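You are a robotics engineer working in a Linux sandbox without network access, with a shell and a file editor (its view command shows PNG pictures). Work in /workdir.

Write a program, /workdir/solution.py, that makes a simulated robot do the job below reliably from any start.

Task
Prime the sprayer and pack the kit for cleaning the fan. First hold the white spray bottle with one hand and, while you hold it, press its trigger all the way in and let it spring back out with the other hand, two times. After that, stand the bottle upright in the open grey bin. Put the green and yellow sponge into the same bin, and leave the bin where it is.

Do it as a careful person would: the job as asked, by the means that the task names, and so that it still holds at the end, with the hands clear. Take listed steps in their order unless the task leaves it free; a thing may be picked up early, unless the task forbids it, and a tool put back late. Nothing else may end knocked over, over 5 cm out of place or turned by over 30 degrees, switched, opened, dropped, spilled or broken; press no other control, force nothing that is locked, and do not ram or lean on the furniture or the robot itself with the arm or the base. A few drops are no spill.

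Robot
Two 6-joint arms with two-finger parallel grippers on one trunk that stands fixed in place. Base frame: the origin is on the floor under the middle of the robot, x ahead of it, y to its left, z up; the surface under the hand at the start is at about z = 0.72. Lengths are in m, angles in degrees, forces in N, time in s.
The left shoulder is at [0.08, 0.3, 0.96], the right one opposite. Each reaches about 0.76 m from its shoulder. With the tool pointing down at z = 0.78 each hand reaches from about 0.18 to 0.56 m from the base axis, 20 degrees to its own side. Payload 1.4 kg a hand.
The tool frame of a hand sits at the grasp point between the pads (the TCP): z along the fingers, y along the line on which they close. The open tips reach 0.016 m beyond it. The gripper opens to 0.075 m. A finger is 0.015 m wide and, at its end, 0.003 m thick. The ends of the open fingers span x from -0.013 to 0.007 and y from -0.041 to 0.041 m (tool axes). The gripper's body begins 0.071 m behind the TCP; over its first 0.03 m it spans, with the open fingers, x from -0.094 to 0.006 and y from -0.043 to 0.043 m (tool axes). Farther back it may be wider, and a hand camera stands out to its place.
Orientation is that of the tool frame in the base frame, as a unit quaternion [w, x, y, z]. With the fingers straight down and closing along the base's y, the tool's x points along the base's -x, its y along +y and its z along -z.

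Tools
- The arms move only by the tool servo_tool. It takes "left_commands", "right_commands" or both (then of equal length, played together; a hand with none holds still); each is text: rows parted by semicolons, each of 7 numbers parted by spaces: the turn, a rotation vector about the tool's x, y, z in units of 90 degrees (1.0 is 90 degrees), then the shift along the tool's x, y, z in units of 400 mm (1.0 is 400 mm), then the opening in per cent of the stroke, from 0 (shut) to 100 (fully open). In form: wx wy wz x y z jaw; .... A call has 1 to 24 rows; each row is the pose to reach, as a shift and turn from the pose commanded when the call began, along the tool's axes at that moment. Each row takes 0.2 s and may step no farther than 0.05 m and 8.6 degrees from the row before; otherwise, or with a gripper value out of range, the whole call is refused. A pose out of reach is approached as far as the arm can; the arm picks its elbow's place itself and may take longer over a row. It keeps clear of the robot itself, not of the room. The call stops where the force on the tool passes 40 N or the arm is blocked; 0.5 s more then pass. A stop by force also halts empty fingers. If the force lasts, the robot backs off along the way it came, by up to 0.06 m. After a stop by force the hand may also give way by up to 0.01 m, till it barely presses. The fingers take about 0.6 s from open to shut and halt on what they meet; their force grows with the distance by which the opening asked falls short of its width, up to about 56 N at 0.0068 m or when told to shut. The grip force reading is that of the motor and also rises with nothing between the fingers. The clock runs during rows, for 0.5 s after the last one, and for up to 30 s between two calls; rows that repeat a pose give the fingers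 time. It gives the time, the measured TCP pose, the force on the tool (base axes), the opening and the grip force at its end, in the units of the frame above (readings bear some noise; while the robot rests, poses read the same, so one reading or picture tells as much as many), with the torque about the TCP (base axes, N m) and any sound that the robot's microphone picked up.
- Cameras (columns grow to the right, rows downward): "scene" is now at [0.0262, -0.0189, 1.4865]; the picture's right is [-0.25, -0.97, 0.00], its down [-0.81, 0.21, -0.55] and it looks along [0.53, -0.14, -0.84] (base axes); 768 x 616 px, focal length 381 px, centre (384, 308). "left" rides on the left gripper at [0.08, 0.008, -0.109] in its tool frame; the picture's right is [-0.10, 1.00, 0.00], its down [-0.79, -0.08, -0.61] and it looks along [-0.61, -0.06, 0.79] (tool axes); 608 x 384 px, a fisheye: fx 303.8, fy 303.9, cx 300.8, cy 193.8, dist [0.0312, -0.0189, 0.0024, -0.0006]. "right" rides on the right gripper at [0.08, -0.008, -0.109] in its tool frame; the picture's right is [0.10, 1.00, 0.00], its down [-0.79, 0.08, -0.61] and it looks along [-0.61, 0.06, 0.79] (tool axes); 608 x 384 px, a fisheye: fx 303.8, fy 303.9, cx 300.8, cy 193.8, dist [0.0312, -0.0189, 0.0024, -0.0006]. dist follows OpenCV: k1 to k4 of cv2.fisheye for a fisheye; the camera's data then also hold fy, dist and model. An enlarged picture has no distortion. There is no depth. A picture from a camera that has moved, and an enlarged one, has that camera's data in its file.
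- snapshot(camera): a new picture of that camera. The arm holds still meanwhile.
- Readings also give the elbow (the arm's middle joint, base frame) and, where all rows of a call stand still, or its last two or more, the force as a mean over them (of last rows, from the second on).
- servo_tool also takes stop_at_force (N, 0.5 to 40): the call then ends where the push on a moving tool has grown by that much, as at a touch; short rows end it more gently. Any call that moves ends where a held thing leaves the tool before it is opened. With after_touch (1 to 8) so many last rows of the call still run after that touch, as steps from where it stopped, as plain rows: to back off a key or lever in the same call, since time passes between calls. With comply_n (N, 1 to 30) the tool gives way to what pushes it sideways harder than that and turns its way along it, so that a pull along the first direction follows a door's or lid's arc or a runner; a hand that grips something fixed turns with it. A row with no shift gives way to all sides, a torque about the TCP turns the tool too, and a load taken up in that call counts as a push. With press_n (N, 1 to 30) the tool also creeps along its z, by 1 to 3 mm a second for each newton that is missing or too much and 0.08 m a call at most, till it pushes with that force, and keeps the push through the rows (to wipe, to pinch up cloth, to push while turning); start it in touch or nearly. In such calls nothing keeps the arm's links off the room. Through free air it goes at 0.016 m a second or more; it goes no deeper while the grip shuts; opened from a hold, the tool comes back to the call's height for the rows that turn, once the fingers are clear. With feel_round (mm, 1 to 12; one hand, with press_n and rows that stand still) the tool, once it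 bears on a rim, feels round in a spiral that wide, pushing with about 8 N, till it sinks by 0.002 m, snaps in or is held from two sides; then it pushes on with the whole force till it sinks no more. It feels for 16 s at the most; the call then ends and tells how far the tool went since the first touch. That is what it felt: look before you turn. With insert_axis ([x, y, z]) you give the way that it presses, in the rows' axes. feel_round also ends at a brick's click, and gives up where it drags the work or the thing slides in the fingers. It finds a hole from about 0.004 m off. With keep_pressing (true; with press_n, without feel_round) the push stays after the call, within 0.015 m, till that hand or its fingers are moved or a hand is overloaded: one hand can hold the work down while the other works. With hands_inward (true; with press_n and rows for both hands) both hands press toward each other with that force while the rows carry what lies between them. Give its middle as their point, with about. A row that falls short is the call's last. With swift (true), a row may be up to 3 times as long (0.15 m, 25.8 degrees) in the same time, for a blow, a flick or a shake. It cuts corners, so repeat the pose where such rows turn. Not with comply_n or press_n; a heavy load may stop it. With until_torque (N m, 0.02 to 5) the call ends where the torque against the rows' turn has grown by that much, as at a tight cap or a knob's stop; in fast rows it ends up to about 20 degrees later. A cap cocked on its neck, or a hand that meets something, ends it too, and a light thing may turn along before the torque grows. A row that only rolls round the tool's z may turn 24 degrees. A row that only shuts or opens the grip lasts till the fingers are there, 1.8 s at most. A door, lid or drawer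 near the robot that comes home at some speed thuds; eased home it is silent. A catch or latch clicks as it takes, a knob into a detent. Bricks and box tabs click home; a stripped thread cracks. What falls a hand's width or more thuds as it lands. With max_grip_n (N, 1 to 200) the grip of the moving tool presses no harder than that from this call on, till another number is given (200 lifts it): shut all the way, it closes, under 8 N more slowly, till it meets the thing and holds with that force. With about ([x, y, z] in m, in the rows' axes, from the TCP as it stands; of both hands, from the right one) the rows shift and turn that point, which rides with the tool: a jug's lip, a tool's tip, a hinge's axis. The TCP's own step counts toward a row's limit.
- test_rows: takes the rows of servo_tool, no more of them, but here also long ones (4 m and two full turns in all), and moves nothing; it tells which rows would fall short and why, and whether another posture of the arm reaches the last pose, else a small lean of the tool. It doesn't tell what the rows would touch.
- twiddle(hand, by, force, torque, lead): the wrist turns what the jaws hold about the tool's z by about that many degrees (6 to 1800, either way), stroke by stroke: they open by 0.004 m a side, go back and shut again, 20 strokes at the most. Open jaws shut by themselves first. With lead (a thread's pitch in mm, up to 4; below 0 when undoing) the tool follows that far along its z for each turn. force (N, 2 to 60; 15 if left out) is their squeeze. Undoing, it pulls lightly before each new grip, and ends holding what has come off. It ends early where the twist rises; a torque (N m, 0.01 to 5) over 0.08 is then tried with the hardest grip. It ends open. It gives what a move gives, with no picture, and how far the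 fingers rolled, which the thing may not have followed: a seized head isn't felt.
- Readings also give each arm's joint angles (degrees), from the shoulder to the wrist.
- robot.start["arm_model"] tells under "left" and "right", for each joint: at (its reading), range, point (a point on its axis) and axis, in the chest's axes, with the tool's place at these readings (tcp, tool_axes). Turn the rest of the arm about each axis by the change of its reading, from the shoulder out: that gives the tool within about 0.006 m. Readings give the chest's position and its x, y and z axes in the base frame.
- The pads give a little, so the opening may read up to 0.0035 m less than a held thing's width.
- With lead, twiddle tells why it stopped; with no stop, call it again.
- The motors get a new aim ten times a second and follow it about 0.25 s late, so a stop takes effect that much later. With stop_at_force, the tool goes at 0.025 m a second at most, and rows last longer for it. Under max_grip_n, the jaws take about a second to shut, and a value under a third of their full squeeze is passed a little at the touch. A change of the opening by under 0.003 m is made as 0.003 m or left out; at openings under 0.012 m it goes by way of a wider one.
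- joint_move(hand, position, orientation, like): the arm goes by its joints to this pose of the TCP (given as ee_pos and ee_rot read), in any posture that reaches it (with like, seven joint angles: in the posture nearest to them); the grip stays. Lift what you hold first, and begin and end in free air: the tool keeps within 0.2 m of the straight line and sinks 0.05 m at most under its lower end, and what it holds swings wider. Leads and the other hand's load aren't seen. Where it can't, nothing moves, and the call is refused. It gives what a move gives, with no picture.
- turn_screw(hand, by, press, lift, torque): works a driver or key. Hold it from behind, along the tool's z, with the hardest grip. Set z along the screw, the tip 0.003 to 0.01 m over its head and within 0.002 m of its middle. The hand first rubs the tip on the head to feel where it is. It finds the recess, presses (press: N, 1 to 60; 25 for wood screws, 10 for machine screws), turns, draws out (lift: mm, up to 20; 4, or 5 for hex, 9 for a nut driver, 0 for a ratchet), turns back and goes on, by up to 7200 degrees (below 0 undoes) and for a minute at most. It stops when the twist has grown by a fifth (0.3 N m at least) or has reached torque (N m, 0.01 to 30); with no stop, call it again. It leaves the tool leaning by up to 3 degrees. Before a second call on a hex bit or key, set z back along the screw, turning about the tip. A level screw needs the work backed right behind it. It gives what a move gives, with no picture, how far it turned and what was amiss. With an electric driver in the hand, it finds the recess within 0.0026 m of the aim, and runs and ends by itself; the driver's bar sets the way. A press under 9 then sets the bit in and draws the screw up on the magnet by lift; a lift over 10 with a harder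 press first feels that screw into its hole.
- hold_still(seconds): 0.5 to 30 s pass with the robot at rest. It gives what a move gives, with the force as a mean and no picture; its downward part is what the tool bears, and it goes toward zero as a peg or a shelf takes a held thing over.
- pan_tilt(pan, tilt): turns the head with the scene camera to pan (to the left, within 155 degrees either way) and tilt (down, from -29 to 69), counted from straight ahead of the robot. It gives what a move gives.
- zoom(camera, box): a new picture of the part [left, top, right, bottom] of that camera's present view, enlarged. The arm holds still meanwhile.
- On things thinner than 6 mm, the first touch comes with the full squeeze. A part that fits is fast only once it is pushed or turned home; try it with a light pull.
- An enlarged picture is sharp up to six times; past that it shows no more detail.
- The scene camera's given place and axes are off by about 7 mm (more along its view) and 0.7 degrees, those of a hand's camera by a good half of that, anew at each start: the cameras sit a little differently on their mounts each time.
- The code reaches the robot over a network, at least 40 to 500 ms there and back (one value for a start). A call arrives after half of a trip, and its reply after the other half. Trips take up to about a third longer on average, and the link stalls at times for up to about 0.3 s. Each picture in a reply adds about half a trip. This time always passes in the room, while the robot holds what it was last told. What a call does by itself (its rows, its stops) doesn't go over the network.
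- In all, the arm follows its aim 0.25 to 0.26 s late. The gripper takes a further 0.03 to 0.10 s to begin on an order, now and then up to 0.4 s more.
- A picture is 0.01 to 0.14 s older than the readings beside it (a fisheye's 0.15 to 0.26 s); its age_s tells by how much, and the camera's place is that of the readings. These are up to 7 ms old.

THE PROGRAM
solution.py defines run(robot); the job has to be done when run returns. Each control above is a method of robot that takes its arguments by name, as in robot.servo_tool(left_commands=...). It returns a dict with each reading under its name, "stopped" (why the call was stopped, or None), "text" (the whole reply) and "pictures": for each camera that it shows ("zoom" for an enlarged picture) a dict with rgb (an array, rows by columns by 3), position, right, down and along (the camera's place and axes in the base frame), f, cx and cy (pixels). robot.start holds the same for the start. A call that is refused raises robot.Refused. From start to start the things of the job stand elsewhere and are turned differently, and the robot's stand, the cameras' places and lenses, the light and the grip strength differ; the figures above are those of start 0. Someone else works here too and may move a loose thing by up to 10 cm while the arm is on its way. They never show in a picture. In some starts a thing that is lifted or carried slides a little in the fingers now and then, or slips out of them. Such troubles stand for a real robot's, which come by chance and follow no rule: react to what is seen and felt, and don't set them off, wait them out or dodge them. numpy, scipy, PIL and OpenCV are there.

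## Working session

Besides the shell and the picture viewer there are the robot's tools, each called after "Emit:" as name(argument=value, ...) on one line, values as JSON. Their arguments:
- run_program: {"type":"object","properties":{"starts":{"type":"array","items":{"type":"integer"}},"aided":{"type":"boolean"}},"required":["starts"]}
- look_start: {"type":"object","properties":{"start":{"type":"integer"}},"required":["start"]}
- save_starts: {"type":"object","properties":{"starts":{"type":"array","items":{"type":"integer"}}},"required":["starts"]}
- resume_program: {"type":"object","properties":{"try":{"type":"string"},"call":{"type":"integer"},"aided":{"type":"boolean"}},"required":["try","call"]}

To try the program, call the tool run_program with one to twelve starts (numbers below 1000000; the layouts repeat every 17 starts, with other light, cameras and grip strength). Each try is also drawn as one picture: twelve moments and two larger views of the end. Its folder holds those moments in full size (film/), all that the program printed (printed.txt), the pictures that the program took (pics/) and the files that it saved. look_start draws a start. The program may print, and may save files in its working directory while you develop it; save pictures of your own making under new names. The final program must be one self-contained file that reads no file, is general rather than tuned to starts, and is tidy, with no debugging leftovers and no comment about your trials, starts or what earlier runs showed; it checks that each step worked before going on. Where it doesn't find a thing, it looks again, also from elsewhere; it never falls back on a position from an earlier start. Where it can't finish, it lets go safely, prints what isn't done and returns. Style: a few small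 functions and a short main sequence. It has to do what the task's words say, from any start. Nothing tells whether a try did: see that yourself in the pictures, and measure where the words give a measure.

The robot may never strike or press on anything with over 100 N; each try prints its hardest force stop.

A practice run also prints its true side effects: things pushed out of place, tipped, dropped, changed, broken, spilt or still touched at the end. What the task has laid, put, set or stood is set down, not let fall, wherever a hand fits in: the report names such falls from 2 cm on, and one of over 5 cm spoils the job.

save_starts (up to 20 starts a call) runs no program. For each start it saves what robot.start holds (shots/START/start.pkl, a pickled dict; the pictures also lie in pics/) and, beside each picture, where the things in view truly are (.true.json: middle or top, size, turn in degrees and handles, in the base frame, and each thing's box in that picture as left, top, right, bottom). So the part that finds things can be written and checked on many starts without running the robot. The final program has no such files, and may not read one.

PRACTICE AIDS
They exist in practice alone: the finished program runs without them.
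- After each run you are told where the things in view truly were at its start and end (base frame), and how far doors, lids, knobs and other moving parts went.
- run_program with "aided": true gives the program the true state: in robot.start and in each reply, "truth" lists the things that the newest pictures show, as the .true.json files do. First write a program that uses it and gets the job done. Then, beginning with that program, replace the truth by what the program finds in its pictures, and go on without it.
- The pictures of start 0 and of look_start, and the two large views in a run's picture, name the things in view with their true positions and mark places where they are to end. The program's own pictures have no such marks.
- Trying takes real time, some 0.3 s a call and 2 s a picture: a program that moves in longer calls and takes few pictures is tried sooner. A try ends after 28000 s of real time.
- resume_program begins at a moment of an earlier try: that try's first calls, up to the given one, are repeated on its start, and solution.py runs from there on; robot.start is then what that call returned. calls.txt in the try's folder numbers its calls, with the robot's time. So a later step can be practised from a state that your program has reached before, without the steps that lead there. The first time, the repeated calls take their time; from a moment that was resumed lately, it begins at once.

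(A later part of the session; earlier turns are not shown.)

View /workdir/tmp/m0.png

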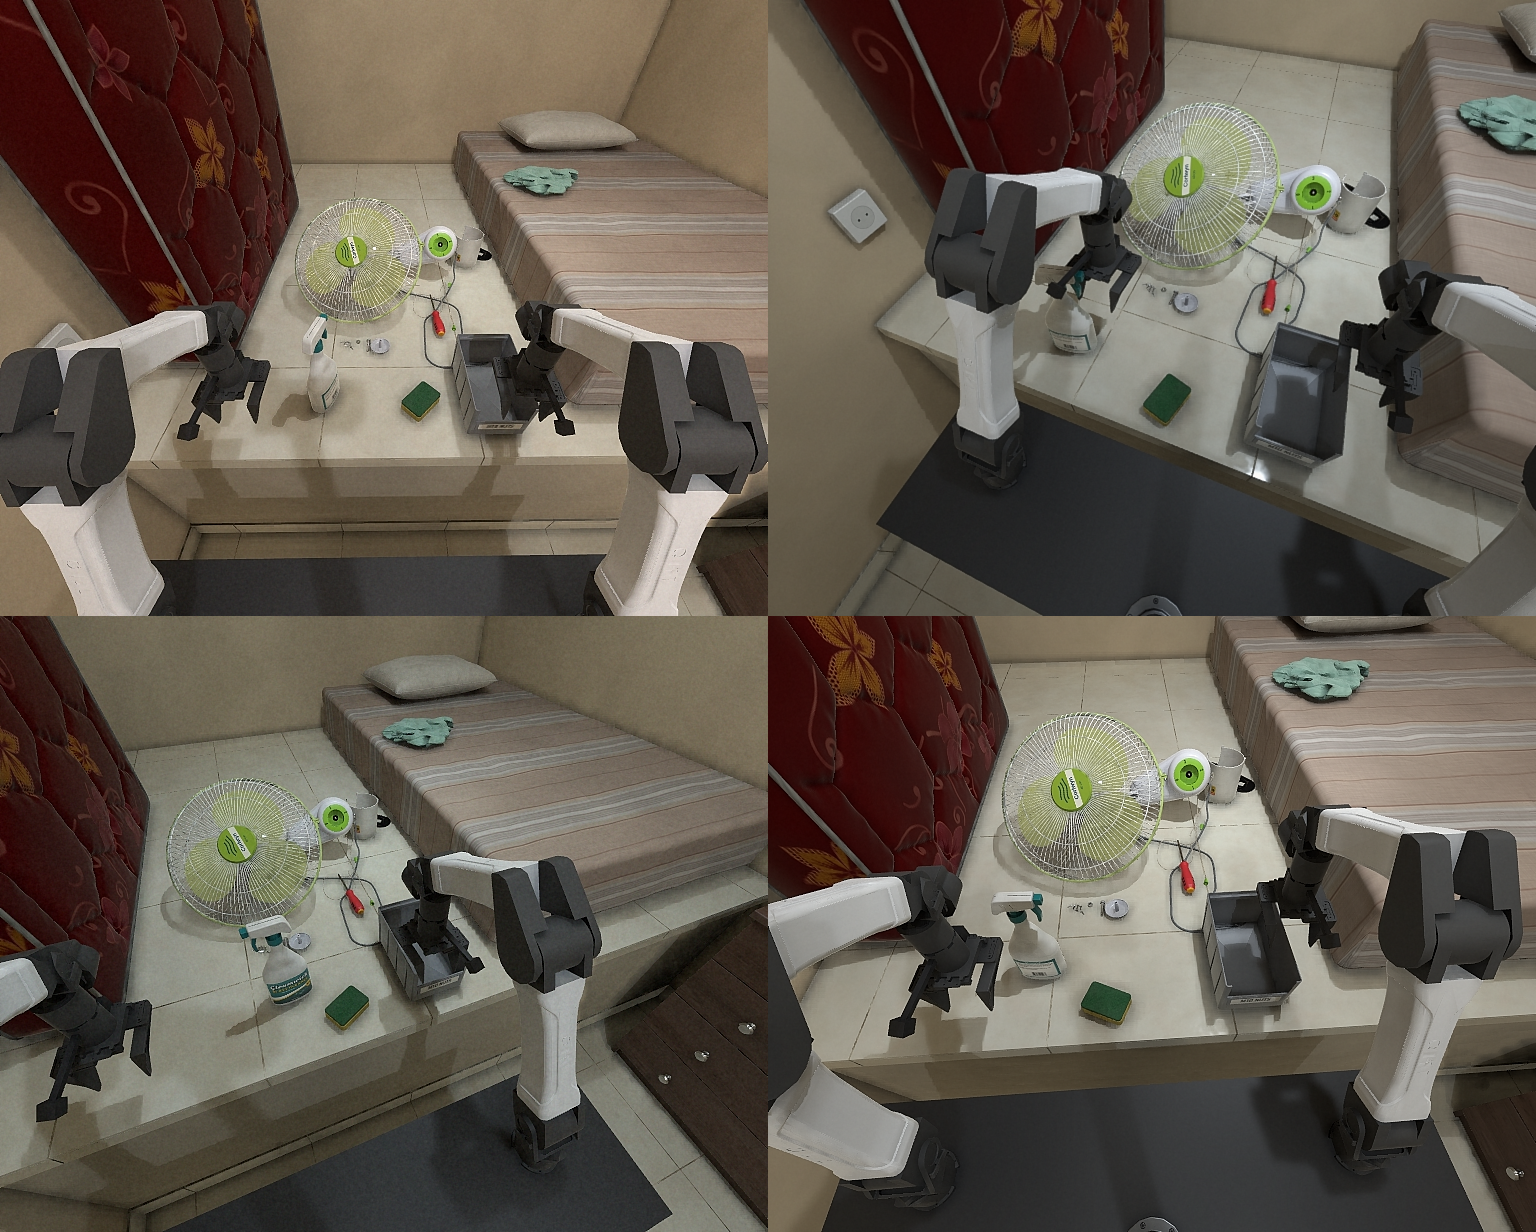

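View /workdir/tmp/m1.png

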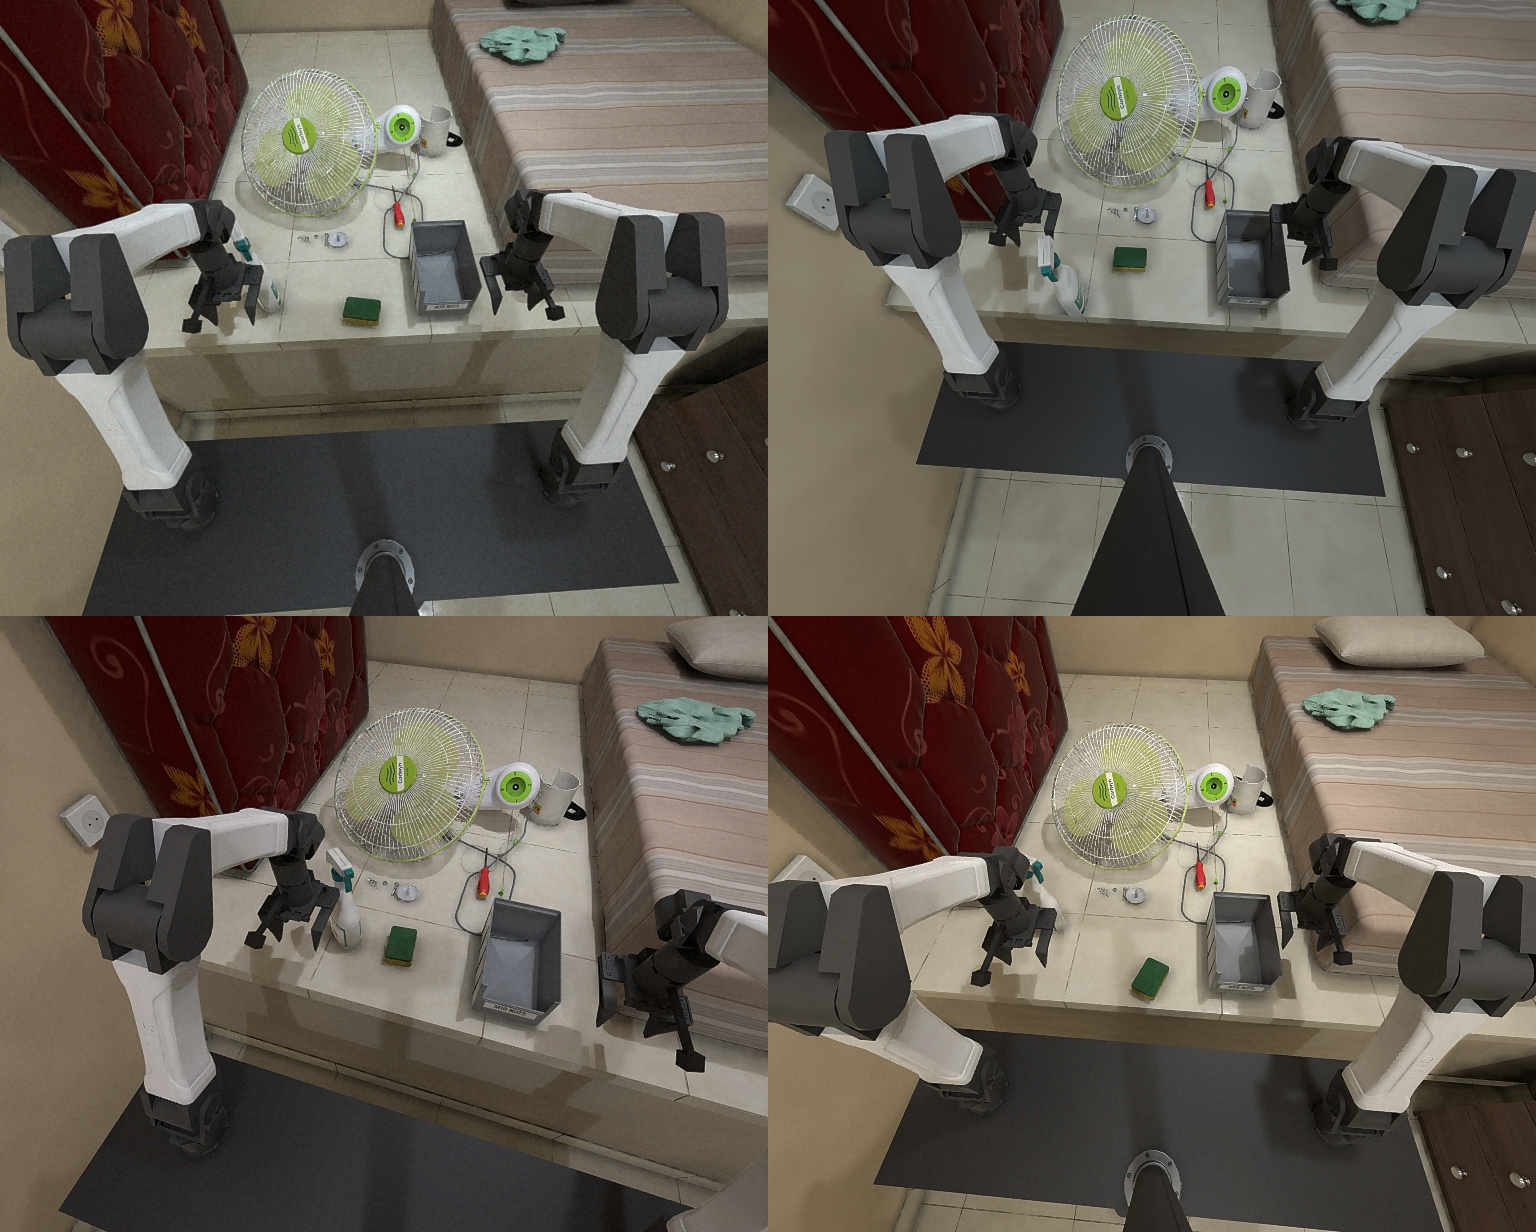

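View /workdir/tmp/m2.png

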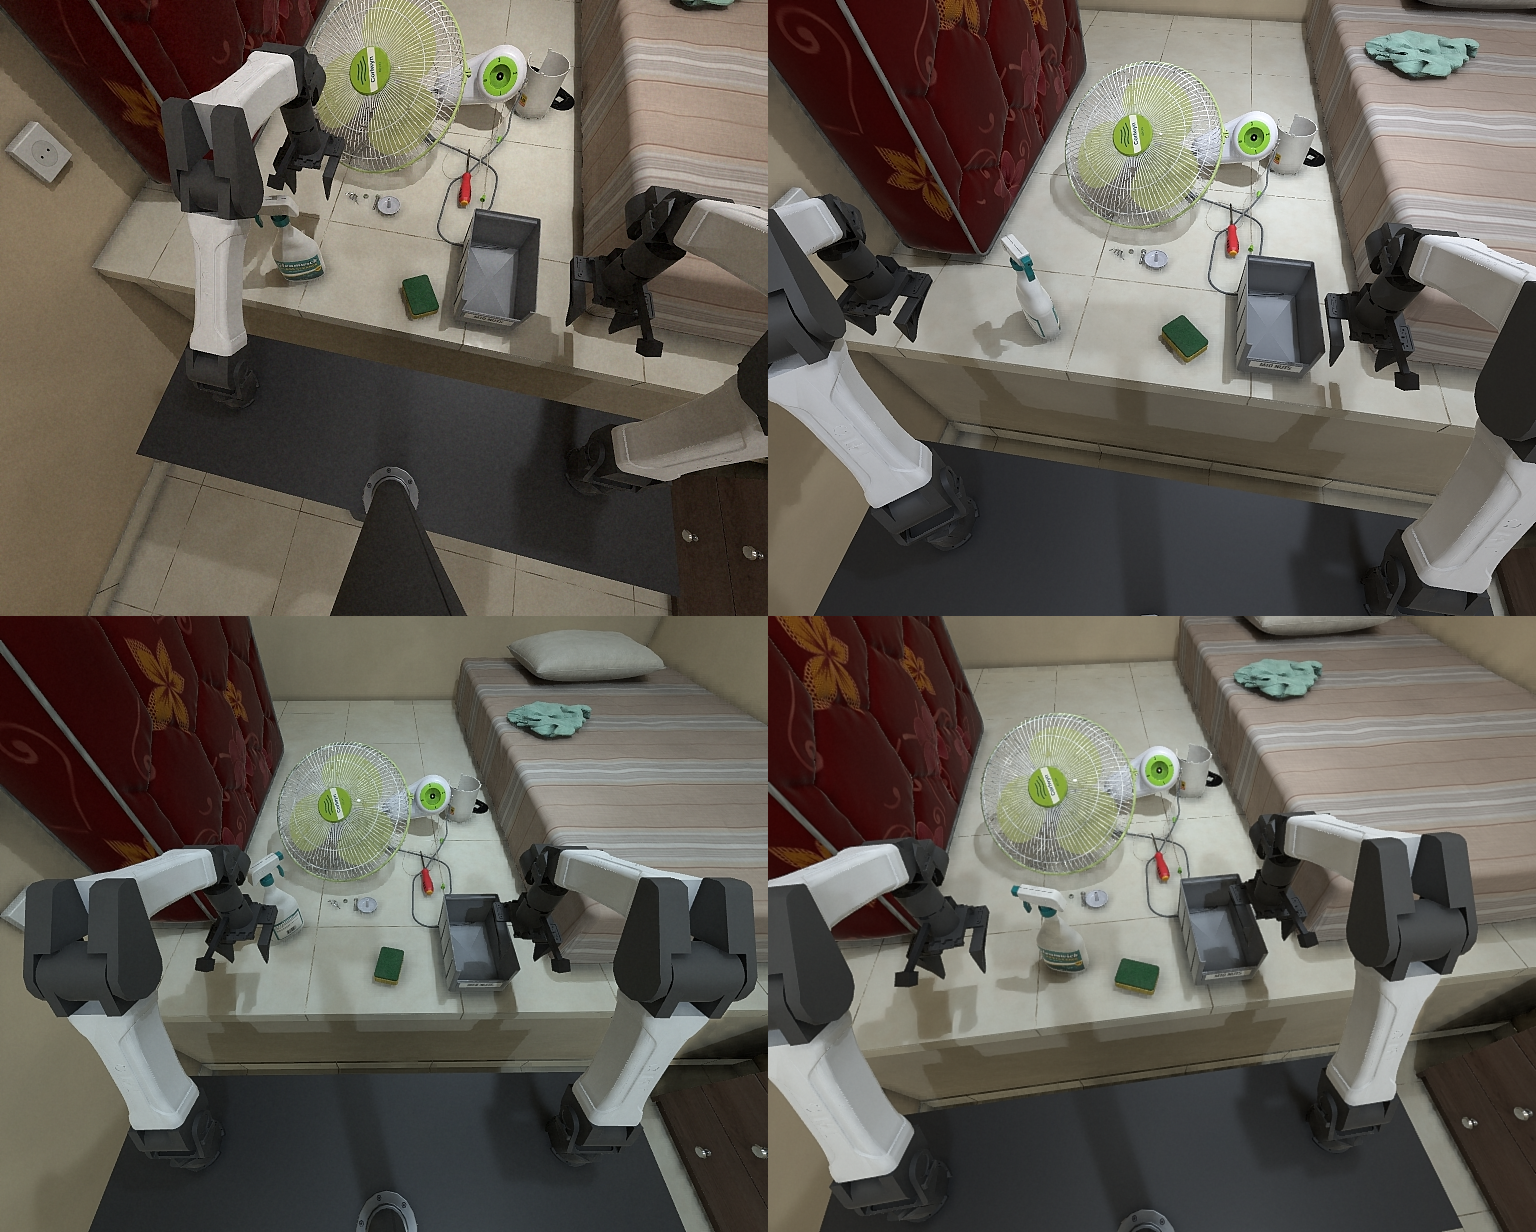

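View /workdir/tmp/m3.png

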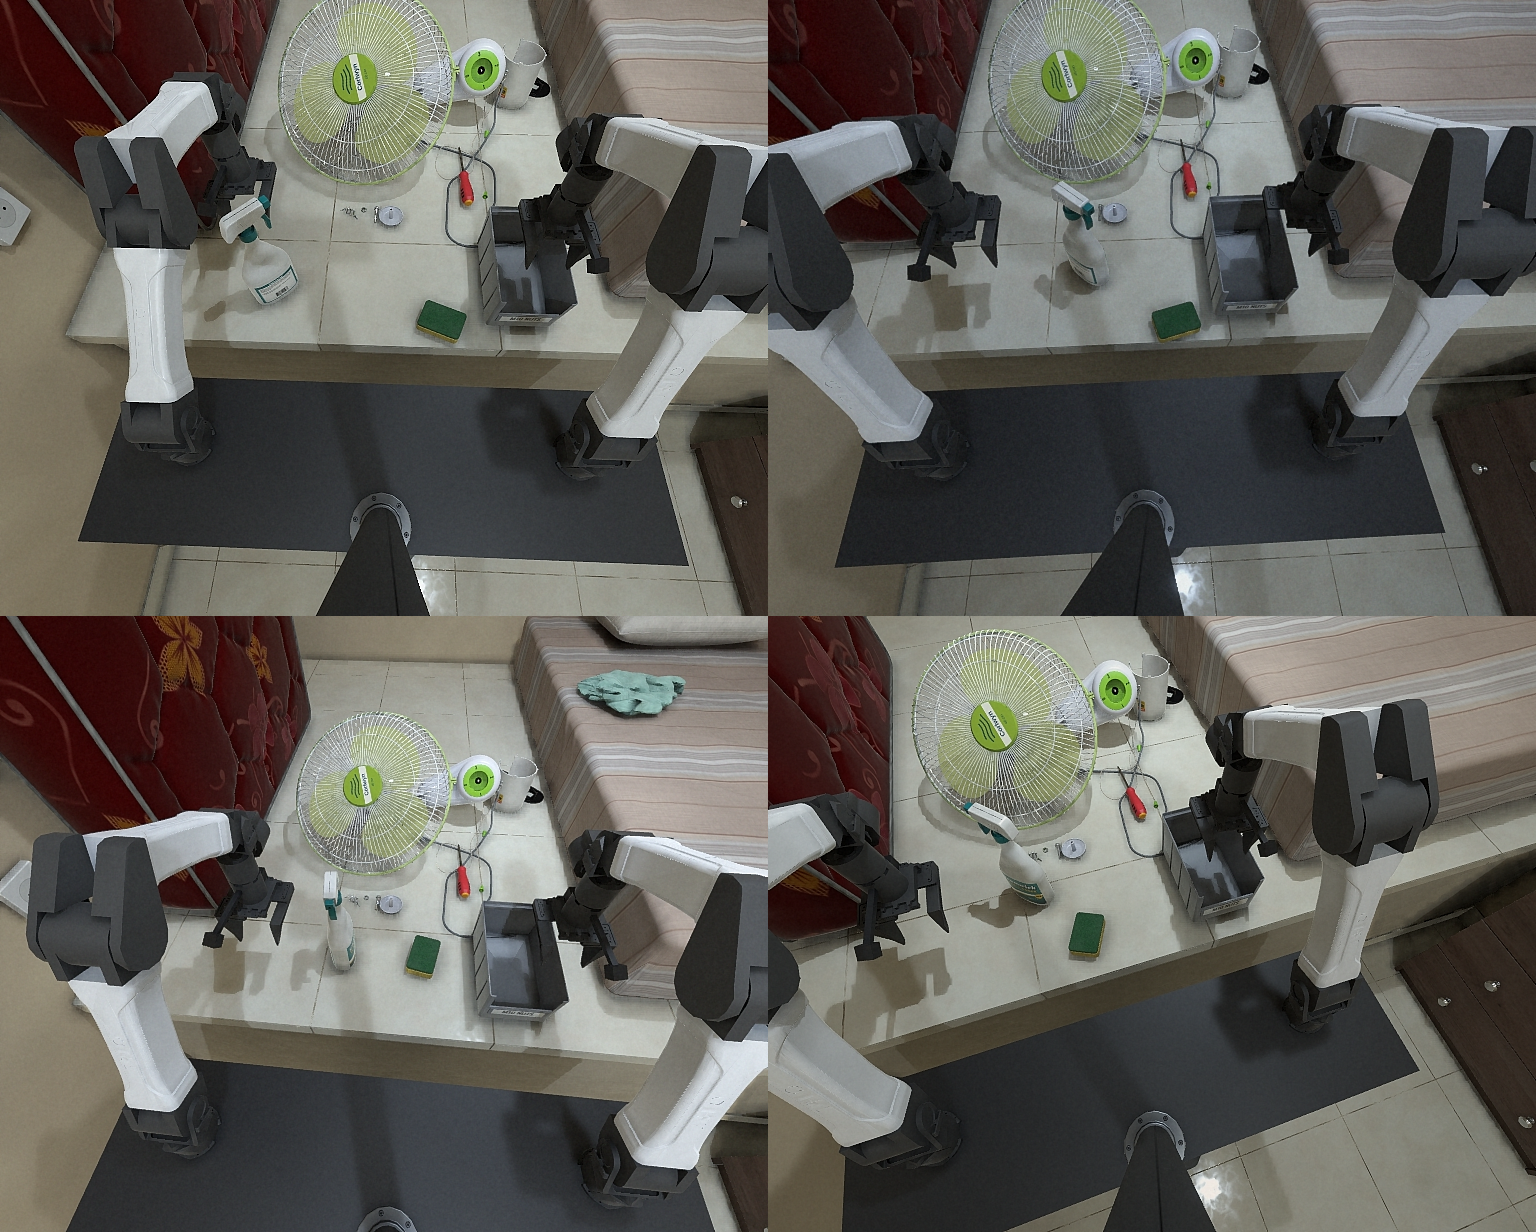

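```bash
cd /workdir; python3 -c "
from PIL import Image
import numpy as np, pickle
from scipy.spatial.transform import Rotation as R
for i in range(17):
    s=pickle.load(open(f'shots/{i}/start.pkl','rb'))
    print(i, s['left_ee_rot'], s['left_joint angles'], s['right_joint angles'], s['pictures']['scene']['f'], s['pictures']['scene']['position'], s['pictures']['left']['f'],s['pictures']['left']['cx'],s['pictures']['left']['cy'])
im=Image.new('RGB',(1216,1168))
for j,i in enumerate([2,6,9,13]):
    im.paste(Image.open(f'shots/{i}/pics/000_left.png'),((j%2)*608,(j//2)*384))
im.paste(Image.open('shots/2/pics/000_scene.png').crop((240,180,392,380)).resize((304,400),Image.LANCZOS),(0,768))
im.paste(Image.open('shots/6/pics/000_scene.png').crop((200,140,352,340)).resize((304,400),Image.LANCZOS),(304,768))
im.paste(Image.open('shots/9/pics/000_scene.png').crop((210,90,362,290)).resize((304,400),Image.LANCZOS),(608,768))
im.paste(Image.open('shots/13/pics/000_scene.png').crop((170,110,322,310)).resize((304,400),Image.LANCZOS),(912,768))
im.save('tmp/a.png')
"
```

```text
0 [0.002, 0.002, 1.0, 0.002] [0.0, 26.7, 0.0, 93.2, 60.0, 90.2, -0.2] [-0.2, 26.8, 0.0, 93.3, 59.8, 90.4, -0.3] 380.9 [ 0.0262 -0.0189  1.4865] 303.8 300.8 193.8
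1 [-0.008, 0.004, 1.0, 0.003] [0.3, 26.6, 0.0, 92.6, 61.8, 90.4, -0.2] [-0.3, 26.8, 0.0, 93.3, 60.1, 89.6, -0.3] 324.1 [ 4.3500e-02 -9.0000e-04  1.5075e+00] 303.8 300.8 193.8
2 [0.004, 0.002, 1.0, 0.003] [0.0, 26.5, 0.0, 93.0, 60.0, 90.3, -0.2] [11.8, 26.5, 0.0, 93.8, 60.2, 89.6, 11.7] 364.1 [0.0263 0.028  1.4898] 303.8 300.8 193.8
3 [0.001, 0.005, 1.0, 0.003] [0.3, 26.7, 0.0, 93.2, 60.0, 90.4, -0.3] [-0.2, 26.8, 0.0, 93.2, 59.7, 90.5, -0.2] 351.2 [ 0.0335 -0.0302  1.5   ] 303.8 300.8 193.8
4 [0.002, -0.001, 1.0, -0.003] [-0.3, 7.9, 0.0, 118.3, 53.5, 89.7, -0.2] [-0.2, 26.7, 0.0, 93.2, 59.4, 89.6, -0.5] 362.8 [ 0.0306 -0.0051  1.489 ] 303.8 300.8 193.8
5 [0.003, 0.005, 1.0, -0.004] [0.4, 26.7, 0.0, 93.2, 59.9, 89.6, -0.2] [-0.2, 26.8, 0.0, 93.3, 59.9, 90.4, -0.2] 336.4 [ 0.0306 -0.0041  1.4836] 303.8 300.8 193.8
6 [0.004, -0.001, 1.0, 0.003] [-0.3, 26.7, 0.0, 93.1, 59.7, 90.3, -0.2] [-0.2, 26.8, 0.0, 93.3, 59.7, 89.6, -0.2] 288.0 [0.0128 0.0037 1.4726] 303.8 300.8 193.8
7 [0.001, 0.001, 1.0, -0.003] [-0.2, 26.5, 0.0, 93.0, 60.4, 89.7, -0.3] [-0.3, 26.8, 0.0, 93.3, 60.6, 90.4, -0.2] 370.8 [0.0309 0.0226 1.4932] 303.8 300.8 193.8
8 [-0.001, 0.004, 1.0, 0.003] [0.3, 7.9, 0.0, 118.2, 54.0, 90.4, -0.3] [-0.2, 26.8, 0.0, 93.4, 60.5, 89.7, -0.3] 315.0 [0.0289 0.0056 1.4871] 303.8 300.8 193.8
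9 [0.004, 0.003, 1.0, -0.002] [0.0, 51.8, 0.0, 49.9, 77.8, 89.8, -0.3] [-0.1, 7.6, 0.0, 118.0, 53.4, 90.0, 0.0] 341.5 [0.0138 0.0135 1.4744] 303.8 300.8 193.8
10 [0.001, -0.003, 1.0, 0.005] [-35.5, 28.2, 0.0, 89.9, 61.4, 90.5, -35.2] [0.2, 26.8, 0.0, 93.3, 60.1, 90.3, -0.3] 392.6 [0.0312 0.0118 1.4904] 303.8 300.8 193.8
11 [0.001, 0.0, 1.0, -0.003] [-0.3, 26.8, 0.0, 93.2, 59.9, 89.7, -0.3] [-0.3, 26.8, 0.0, 93.3, 59.9, 89.6, -0.3] 314.0 [3.2400e-02 4.0000e-04 1.4907e+00] 303.8 300.8 193.8
12 [0.005, 0.003, 1.0, 0.003] [0.0, 26.7, 0.0, 93.1, 59.6, 90.3, -0.3] [-0.3, 26.8, 0.0, 93.3, 59.8, 90.5, -0.2] 354.7 [ 0.0309 -0.0093  1.4898] 303.8 300.8 193.8
13 [0.001, 0.004, 1.0, -0.002] [0.2, 52.4, 0.0, 55.6, 71.8, 89.7, -0.2] [-0.3, 26.8, 0.0, 93.2, 59.7, 90.4, -0.2] 363.7 [0.0179 0.0022 1.4764] 303.8 300.8 193.8
14 [-0.006, 0.001, 1.0, -0.003] [-0.2, 26.3, 0.0, 92.5, 61.9, 89.6, -0.3] [-0.2, 26.8, 0.0, 93.4, 60.5, 89.6, -0.3] 367.9 [ 0.0178 -0.003   1.4764] 303.8 300.8 193.8
15 [0.001, 0.002, 1.0, 0.003] [-0.1, 26.7, 0.0, 93.2, 60.0, 90.3, -0.3] [-0.2, 26.8, 0.0, 93.3, 59.7, 89.7, -0.3] 349.4 [0.0297 0.0071 1.4881] 303.8 300.8 193.8
16 [0.002, 0.005, 1.0, 0.004] [0.3, 26.6, 0.0, 93.3, 59.9, 90.4, -0.2] [-0.3, 26.8, 0.0, 93.3, 60.4, 89.6, -0.2] 358.4 [ 0.0158 -0.0195  1.4772] 303.8 300.8 193.8
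```

View /workdir/tmp/a.png

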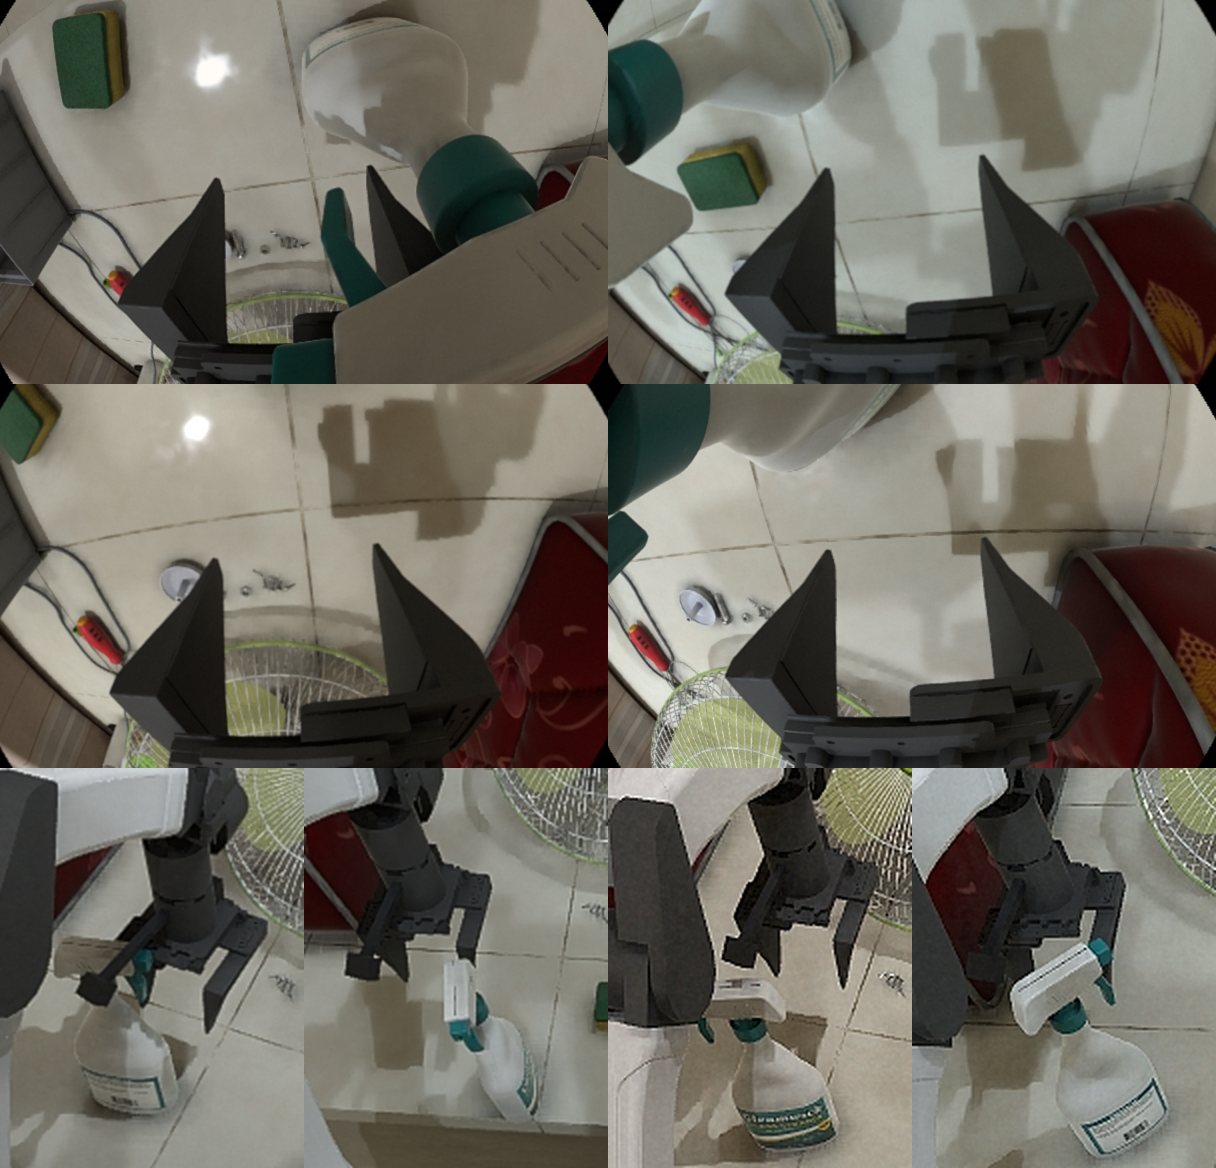

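```bash
cd /workdir; mkdir -p dev; cat > dev/kin.py <<'EOF'
import numpy as np
from scipy.spatial.transform import Rotation as Rot

def frame(pos, R=None):
    T = np.eye(4)
    T[:3, 3] = pos
    if R is not None:
        T[:3, :3] = R
    return T

def rot(axis, deg):
    return Rot.from_rotvec(np.radians(deg) * np.asarray(axis, float)).as_matrix()

def tool_rot(az, pitch, roll=0.0):
    """Tool pointing toward azimuth az, pitch degrees below level; roll 0 has the camera underneath."""
    return rot((0, 0, 1), az) @ rot((0, 1, 0), 90 + pitch) @ rot((0, 0, 1), roll)

class Model:
    def __init__(self, start, hand):
        m = start['arm_model'][hand]
        idx = [0, 1, 3, 4, 5, 6]
        C = np.array(start['chest axes'], float).T
        c = np.array(start['chest position'], float)
        self.at = np.array(m['at'])[idx]
        self.range = np.array(m['range'])[idx]
        self.point = np.array(m['point'])[idx] @ C.T + c
        ax = np.array(m['axis'])[idx] @ C.T
        self.axis = ax / np.linalg.norm(ax, axis=1)[:, None]
        self.T0 = frame(C @ m['tcp'] + c, Rot.from_matrix(C @ np.array(m['tool_axes']).T).as_matrix())
    def chain(self, q):
        T = np.eye(4); out = []
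        for p, a, d in zip(self.point, self.axis, q - self.at):
            R = rot(a, d)
            T = T @ frame(p - R @ p, R)
            out.append(T)
        return out
    def fk(self, q):
        return self.chain(np.asarray(q, float))[-1] @ self.T0
EOF
python3 -c "
import sys; sys.path.insert(0,'dev')
from kin import *
import pickle
np.set_printoptions(precision=4,suppress=True)
for i in (0,9,10):
  s=pickle.load(open(f'shots/{i}/start.pkl','rb'))
  for h in ('left','right'):
    m=Model(s,h)
    q=np.array([0,0,90,0,90,0.])
    ch=m.chain(q)
    print(i,h); print(np.array([T[:3,:3]@p+T[:3,3] for T,p in zip(ch,m.point)])); print(np.array([T[:3,:3]@p for T,p in zip(ch,m.axis)]).round(2).tolist()); print(m.fk(q)[:3])
print(tool_rot(0,90))
"
```

```text
0 left
[[0.0602 0.2998 0.919 ]
 [0.0802 0.2998 0.9599]
 [0.0802 0.2998 1.2239]
 [0.3252 0.2997 1.2839]
 [0.3992 0.2998 1.3234]
 [0.4345 0.2997 1.2838]]
[[0.0, 0.0, -1.0], [0.0, 1.0, -0.0], [0.0, 1.0, -0.0], [0.0, 1.0, -0.0], [0.0, -0.0, 1.0], [-1.0, 0.0, 0.0]]
[[-0.0002  0.0002  1.      0.5655]
 [ 0.      1.     -0.0002  0.2998]
 [-1.      0.     -0.0002  1.2398]]
0 right
[[ 0.0602 -0.3002  0.919 ]
 [ 0.0802 -0.3002  0.9599]
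 [ 0.0802 -0.3001  1.2239]
 [ 0.3252 -0.3002  1.2839]
 [ 0.3993 -0.3002  1.3234]
 [ 0.4345 -0.3002  1.2838]]
[[0.0, 0.0, 1.0], [0.0, 1.0, -0.0], [0.0, 1.0, -0.0], [0.0, 1.0, -0.0], [-0.0, 0.0, -1.0], [1.0, -0.0, -0.0]]
[[-0.0001  0.0001  1.      0.5656]
 [ 0.      1.     -0.0001 -0.3002]
 [-1.      0.     -0.0001  1.2398]]
9 left
[[0.06   0.3001 0.9191]
 [0.08   0.3001 0.96  ]
 [0.08   0.3001 1.224 ]
 [0.325  0.3    1.284 ]
 [0.3991 0.3001 1.3235]
 [0.4343 0.3001 1.284 ]]
[[0.0, 0.0, -1.0], [0.0, 1.0, 0.0], [0.0, 1.0, 0.0], [0.0, 1.0, -0.0], [-0.0, 0.0, 1.0], [-1.0, 0.0, -0.0]]
[[ 0.0001  0.      1.      0.5653]
 [-0.0001  1.     -0.      0.3001]
 [-1.     -0.0001  0.0001  1.24  ]]
9 right
[[ 0.06   -0.2999  0.9191]
 [ 0.08   -0.2999  0.96  ]
 [ 0.08   -0.2999  1.224 ]
 [ 0.325  -0.2998  1.284 ]
 [ 0.399  -0.2999  1.3234]
 [ 0.4343 -0.2999  1.284 ]]
[[0.0, 0.0, 1.0], [0.0, 1.0, 0.0], [0.0, 1.0, -0.0], [0.0, 1.0, 0.0], [-0.0, 0.0, -1.0], [1.0, -0.0, -0.0]]
[[-0.      0.0001  1.      0.5652]
 [ 0.0001  1.     -0.0001 -0.2999]
 [-1.      0.0001 -0.      1.24  ]]
10 left
[[0.06   0.3    0.9189]
 [0.08   0.3    0.9598]
 [0.08   0.3    1.2238]
 [0.325  0.3    1.2838]
 [0.399  0.2999 1.3233]
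 [0.4343 0.3    1.2838]]
[[0.0, 0.0, -1.0], [0.0, 1.0, -0.0], [0.0, 1.0, -0.0], [0.0, 1.0, -0.0], [0.0, -0.0, 1.0], [-1.0, -0.0, 0.0]]
[[-0.0001 -0.      1.      0.5653]
 [-0.0001  1.      0.      0.2999]
 [-1.     -0.0001 -0.0001  1.2398]]
10 right
[[ 0.06   -0.3     0.9189]
 [ 0.08   -0.3     0.9598]
 [ 0.0799 -0.3     1.2238]
 [ 0.325  -0.3     1.2838]
 [ 0.399  -0.3     1.3233]
 [ 0.4343 -0.3     1.2839]]
[[0.0, 0.0, 1.0], [0.0, 1.0, -0.0], [0.0, 1.0, -0.0], [0.0, 1.0, 0.0], [-0.0, 0.0, -1.0], [1.0, -0.0, -0.0]]
[[-0.0001  0.0001  1.      0.5652]
 [ 0.      1.     -0.0001 -0.3   ]
 [-1.      0.     -0.0001  1.2398]]
[[-1.  0.  0.]
 [ 0.  1.  0.]
 [-0.  0. -1.]]
```

```bash
cd /workdir; cat > dev/base.py <<'EOF'
import time, pickle
import numpy as np
import cv2
from scipy.spatial.transform import Rotation as Rot

np.set_printoptions(precision=4, suppress=True, linewidth=150)
SIDE = {'left': 1, 'right': -1}

def frame(pos, R=None):
    T = np.eye(4)
    T[:3, 3] = pos
    if R is not None:
        T[:3, :3] = R
    return T

def rot(axis, deg):
    c, s = np.cos(np.radians(deg)), np.sin(np.radians(deg))
    i, j = {'x': (1, 2), 'y': (2, 0), 'z': (0, 1)}[axis]
    R = np.eye(3)
    R[i, i] = R[j, j] = c
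    R[j, i], R[i, j] = s, -s
    return R

def tool_rot(az, pitch, roll=0.0):
    return rot('z', az) @ rot('y', 90 + pitch) @ rot('z', roll)

def wrap(a):
    return (a + 180) % 360 - 180

UPPER, FORE, FORE_UP, WRIST, HAND, OFFSET = 0.264, 0.245, 0.06, 0.074, 0.1663, 0.044
LO = np.array([-120, -88, 2, -88, -88, -118.]); HI = np.array([120, 118, 175, 88, 88, 118.])

def links(hand, q):
    A = rot('z', q[0])
    sh = np.array([0.06, 0.3 * SIDE[hand], 0.96]) + A @ [0.02, 0, 0]
    el = sh + A @ rot('y', q[1]) @ [0, 0, UPPER]
    w1 = el + A @ rot('y', q[1] + q[2] - 90) @ [FORE, 0, FORE_UP]
    B = A @ rot('y', q[1] + q[2] + q[3] - 90)
    w2 = w1 + B @ [WRIST, 0, 0]
    R = B @ rot('z', q[4]) @ rot('y', 90) @ rot('z', q[5])
    return sh, el, w1, w2, frame(w2 + R @ [OFFSET, 0, HAND], R)

def fk(hand, q):
    return links(hand, q)[-1]

def ik(hand, T):
    R = T[:3, :3]
    w2 = T[:3, 3] - R @ [OFFSET, 0, HAND] - [0.06, 0.3 * SIDE[hand], 0.96]
    az = np.degrees(np.arctan2(w2[1], w2[0]))
    M = rot('z', -az) @ R
    z = M[:, 2]
    yaw = np.degrees(np.arcsin(np.clip(z[1], -1, 1)))
    p = np.arctan2(-z[2], z[0])
    N = (rot('y', np.degrees(p)) @ rot('z', yaw) @ rot('y', 90)).T @ M
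    roll = np.degrees(np.arctan2(N[1, 0], N[0, 0]))
    r = np.hypot(w2[0], w2[1]) - 0.02 - WRIST * np.cos(p)
    h = w2[2] + WRIST * np.sin(p)
    L = np.hypot(FORE, FORE_UP)
    c = (r * r + h * h - UPPER ** 2 - L * L) / (2 * UPPER * L)
    if abs(c) > 1:
        return None
    bend = np.arccos(c)
    j2 = np.degrees(np.arctan2(r, h) - np.arctan2(L * np.sin(bend), UPPER + L * np.cos(bend)))
    j3 = np.degrees(bend + np.arctan2(FORE_UP, FORE))
    return np.array([az, j2, j3, wrap(np.degrees(p) + 90 - j2 - j3), yaw, roll])

def margin(hand, T):
    q = ik(hand, T)
    if q is None:
        return -99
    lo = LO.copy(); lo[2] = 14
    return min((q - lo).min(), (HI - q).min())

def pose_of(r, hand):
    w, x, y, z = r[hand + '_ee_rot']
    return frame(r[hand + '_ee_pos'], Rot.from_quat([x, y, z, w]).as_matrix())

def gap(A, B):
    D = np.linalg.inv(A) @ B
    return D[:3, 3], np.degrees(Rot.from_matrix(D[:3, :3]).as_rotvec())

def line(A, B, step=0.03, turn=6.0):
    d, w = gap(A, B)
    n = int(max(np.linalg.norm(d) / step, np.linalg.norm(w) / turn)) + 1
    return [A @ frame(d * k / n, Rot.from_rotvec(np.radians(w) * k / n).as_matrix()) for k in range(1, n + 1)]

def arc(hand, A, B, step=0.03, turn=6.0):
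    qa, qb = ik(hand, A), ik(hand, B)
    n = 1
    while True:
        P = [fk(hand, qa + (qb - qa) * k / n) for k in range(n + 1)]
        if all(np.linalg.norm(g[0]) < step and np.linalg.norm(g[1]) < turn for g in map(gap, P[:-1], P[1:])):
            return P[1:]
        n += 1

class Bot:
    def __init__(self, robot):
        self.robot = robot
        self.r = robot.start
        self.jaw = {'left': 100, 'right': 100}
        self.log = []
    def pose(self, hand):
        return pose_of(self.r, hand)
    def call(self, name, **kw):
        t = time.time()
        r = getattr(self.robot, name)(**kw)
        if 'left_ee_pos' in r:
            self.r = r
        print(name, 't=%.1f' % r.get('time_s', -1), 'real %.1f' % (time.time() - t), 'stopped', r.get('stopped'), list(r.get('pictures', {})))
        self.log.append(dict(r))
        return r
    def play(self, paths, jaw=None, **kw):
        n = max(len(p) for p in paths.values())
        paths = {h: list(p) + [p[-1]] * (n - len(p)) for h, p in paths.items()}
        if jaw is not None:
            for h in paths: self.jaw[h] = jaw
        base = {h: self.pose(h) for h in paths}
        for k in range(0, n, 24):
            cmd = {}
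            for h, p in paths.items():
                rows = [gap(base[h], T) for T in p[k:k + 24]]
                cmd[h + '_commands'] = '; '.join(' '.join('%.5f' % v for v in (*(w / 90), *(d / 0.4), self.jaw[h])) for d, w in rows)
                base[h] = p[k:k + 24][-1]
            r = self.call('servo_tool', **cmd, **kw)
            if r['stopped']:
                break
        for h in paths:
            d, w = gap(paths[h][-1], self.pose(h))
            print('   ', h, 'at', self.pose(h)[:3, 3], 'err', d, w.round(1), 'F', self.r[h + '_wrist_force'], 'w', self.r[h + '_width'], self.r[h + '_grasp_force'])
        return r

def project(pic, P):
    P = np.asarray(P, float) - pic['position']
    x, y, z = P @ pic['right'], P @ pic['down'], P @ pic['along']
    if pic.get('model') == 'fisheye':
        r = np.hypot(x, y) + 1e-12
        t = np.arctan2(r, z)
        k = pic['dist']
        s = t * (1 + k[0] * t ** 2 + k[1] * t ** 4 + k[2] * t ** 6 + k[3] * t ** 8) / r
        return np.stack([pic['cx'] + pic['f'] * s * x, pic['cy'] + pic['fy'] * s * y], -1)
    return np.stack([pic['cx'] + pic['f'] * x / z, pic['cy'] + pic['f'] * y / z], -1)
EOF
cat > dev/ex1.py <<'EOF'

def run(robot):
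    b = Bot(robot)
    tr = {t['name']: t for t in robot.start['truth']}
    bot = np.array(tr['spray bottle']['centre'])
    paths = {}
    for h in SIDE:
        A = b.pose(h)
        B = frame(A[:3, 3] + [0, 0, 0.08], A[:3, :3])
        H = frame([0.27, 0.36 * SIDE[h], 1.06], tool_rot(15 * SIDE[h], 30))
        print(ik(h, A), ik(h, B), ik(h, H))
        paths[h] = line(A, B) + arc(h, B, H)
    r = b.play(paths)
    print(r['text'])
    r = b.call('pan_tilt', pan=np.degrees(np.arctan2(bot[1], bot[0])), tilt=54)
    print(r['text'])
    pic = r['pictures']['scene']
    u, v = project(pic, bot)
    r = b.call('zoom', camera='scene', box=[int(u - 80), int(v - 64), int(u + 80), int(v + 64)])
    print(r['text'], {k: (v if k != 'rgb' else v.shape) for k, v in r['pictures']['zoom'].items()})
    az = np.degrees(np.arctan2(bot[1] - 0.3, bot[0] - 0.06))
    for d, z, p in ((0.13, 0.97, 25), (0.13, 0.90, 25), (0.07, 0.92, 25)):
        T = frame(np.r_[bot[:2], z] - rot('z', az) @ [d, 0, 0], tool_rot(az, p))
        print(ik('left', T))
        r = b.play({'left': arc('left', b.pose('left'), T)})
    r = b.call('zoom', camera='left', box=[200, 100, 400, 300])
    print(r['text'], {k: (v if k != 'rgb' else v.shape) for k, v in r['pictures']['zoom'].items()})
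    r = b.call('snapshot', camera='left')
    print(r['text'])
    u, v = project(pic, b.pose('left')[:3, 3])
    r = b.call('zoom', camera='scene', box=[int(u - 120), int(v - 96), int(u + 120), int(v + 96)])
    pickle.dump(b.log, open('log.pkl', 'wb'))
EOF
cat dev/base.py dev/ex1.py > solution.py; python3 -c "
from solution import *
s=pickle.load(open('shots/10/start.pkl','rb'))
for h in SIDE:
    T=pose_of(s,h); q=ik(h,T); print(q, s[h+'_joint angles'], gap(T,fk(h,q)))
    H = frame([0.27, 0.36 * SIDE[h], 1.06], tool_rot(15 * SIDE[h], 30)); print(ik(h,H), links(h,ik(h,H))[:4])
"
```

```text
[35.552  28.2086 89.8906 61.4757  0.4008 35.2097] [-35.5, 28.2, 0.0, 89.9, 61.4, 90.5, -35.2] (array([0., 0., 0.]), array([-0., -0., -0.]))
[ 17.1418 -54.9747 133.697   41.295   -1.8548   1.0713] (array([0.0791, 0.3059, 0.96  ]), array([-0.1275,  0.2422,  1.1115]), array([0.0909, 0.3095, 1.2183]), array([0.1521, 0.3284, 1.1813]))
[ 0.2335 26.8321 93.3145 60.0826 -0.3438 -0.2242] [0.2, 26.8, 0.0, 93.3, 60.1, 90.3, -0.3] (array([-0.,  0., -0.]), array([ 0., -0.,  0.]))
[-17.1418 -54.9747 133.697   41.295    1.8548  -1.0713] (array([ 0.0791, -0.3059,  0.96  ]), array([-0.1275, -0.2422,  1.1115]), array([ 0.0909, -0.3095,  1.2183]), array([ 0.1521, -0.3284,  1.1813]))
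```

```bash
cd /workdir; sed -i 's/\[0.27, 0.36 \* SIDE\[h\], 1.06\]/[0.33, 0.38 * SIDE[h], 1.07]/' dev/ex1.py; cat dev/base.py dev/ex1.py > solution.py
```

```text
(no output)
```

Emit:
run_program(starts=[3], aided=true)

```text
start 3: the program crashed; ended at 5 s after 2 calls; force stops 0; side effects: none; picture: runs/002_start3/film.png
truly, at the start (base frame, m): spray bottle middle [0.57, 0.006, 0.855], turned -83.0 degrees; spray bottle trigger middle [0.565, 0.043, 0.945], turned to -0.0 degrees (shut 0.0, open 20.0); parts bin middle [0.549, -0.34, 0.784], turned -90.0 degrees; sponge middle [0.471, -0.113, 0.736]; speed knob middle [0.726, -0.05, 0.737], turned -50.0 degrees
truly, at the end (base frame, m): spray bottle middle [0.57, 0.006, 0.855], turned -83.0 degrees; spray bottle trigger middle [0.565, 0.043, 0.945], turned to -0.0 degrees (shut 0.0, open 20.0); parts bin middle [0.549, -0.34, 0.784], turned -90.0 degrees; sponge middle [0.471, -0.113, 0.736]
truly, parts that move: spray bottle trigger turns from 0 (shut) to 20 (open) degrees: -0 at the start, -0 to -0 on the way, -0 at the end
[ 17.654  -39.5741 128.4504  31.1504  -2.2983   1.3277]
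[-0.1606 26.7998 93.256  59.7137 -0.4577 -0.1615] [-0.1606 24.3707 78.3923 77.0065 -0.4577 -0.1615] [-17.654  -39.5741 128.4504  31.1504   2.2983  -1.3277]
servo_tool t=3.4 real 1.0 stopped None []
    left at [0.331  0.3786 1.0717] err [-0.0018 -0.0016 -0.0003] [0.1 0.4 0.1] F [0.9, -0.9, 3.5] w 0.075 0.0
    right at [ 0.3312 -0.3798  1.0707] err [-0.0012  0.0005  0.0006] [-0.2  0.4 -0.1] F [2.1, 0.0, 4.8] w 0.075 0.1
time_s: 3.4
left_ee_pos: [0.331, 0.3786, 1.0717]
left_ee_rot: [0.493, -0.112, 0.861, 0.065]
left_wrist_force: [0.9, -0.9, 3.5]
left_wrist_torque: [-0.04, 0.1, -0.01]
left_width: 0.075
left_grasp_force: 0.0
left_joint angles: [-17.1, -39.1, 0.0, 127.6, 31.9, 88.1, -1.2]
left_elbow: [-0.08, 0.257, 1.165]
right_ee_pos: [0.3312, -0.3798, 1.0707]
right_ee_rot: [0.493, 0.112, 0.86, -0.064]
right_wrist_force: [2.1, 0.0, 4.8]
right_wrist_torque: [0.03, 0.15, -0.05]
right_width: 0.075
right_grasp_force: 0.1
right_joint angles: [-17.6, -38.9, 0.0, 127.8, 31.6, 87.5, -1.4]
right_elbow: [-0.079, -0.2561, 1.165]
left joints allow a turn about the tool's z of: [120.0, -120.0]
right joints allow a turn about the tool's z of: [120.0, -120.0]
chest position: [-0.0001, 0.0, 0.9602]
chest axes: [[1.0, 0.0, 0.0], [0.0, 1.0, 0.0], [0.0, 0.0, 1.0]]
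head pan, tilt: [-20.8, 47.1]
pan_tilt t=4.7 real 0.3 stopped None []
time_s: 4.7
left_ee_pos: [0.331, 0.3786, 1.0717]
left_ee_rot: [0.493, -0.112, 0.861, 0.065]
left_wrist_force: [1.2, -0.2, 2.6]
left_wrist_torque: [0.01, 0.02, -0.02]
left_width: 0.075
left_grasp_force: 0.0
left_joint angles: [-17.1, -39.1, 0.0, 127.6, 31.9, 88.1, -1.2]
left_elbow: [-0.08, 0.257, 1.165]
right_ee_pos: [0.331, -0.3799, 1.0704]
right_ee_rot: [0.494, 0.112, 0.86, -0.064]
right_wrist_force: [1.5, 0.5, 2.8]
right_wrist_torque: [0.0, 0.04, -0.03]
right_width: 0.075
right_grasp_force: 0.1
right_joint angles: [-17.6, -39.0, 0.0, 127.9, 31.5, 87.5, -1.4]
right_elbow: [-0.079, -0.2561, 1.165]
chest position: [-0.0001, 0.0, 0.9602]
chest axes: [[1.0, 0.0, 0.0], [0.0, 1.0, 0.0], [0.0, 0.0, 1.0]]
head pan, tilt: [0.7, 54.1]
Traceback (most recent call last):
  File "solution.py", line 158, in run
    pic = r['pictures']['scene']
          ~~~~~~~~~~~~~^^^^^^^^^
KeyError: 'scene'
```

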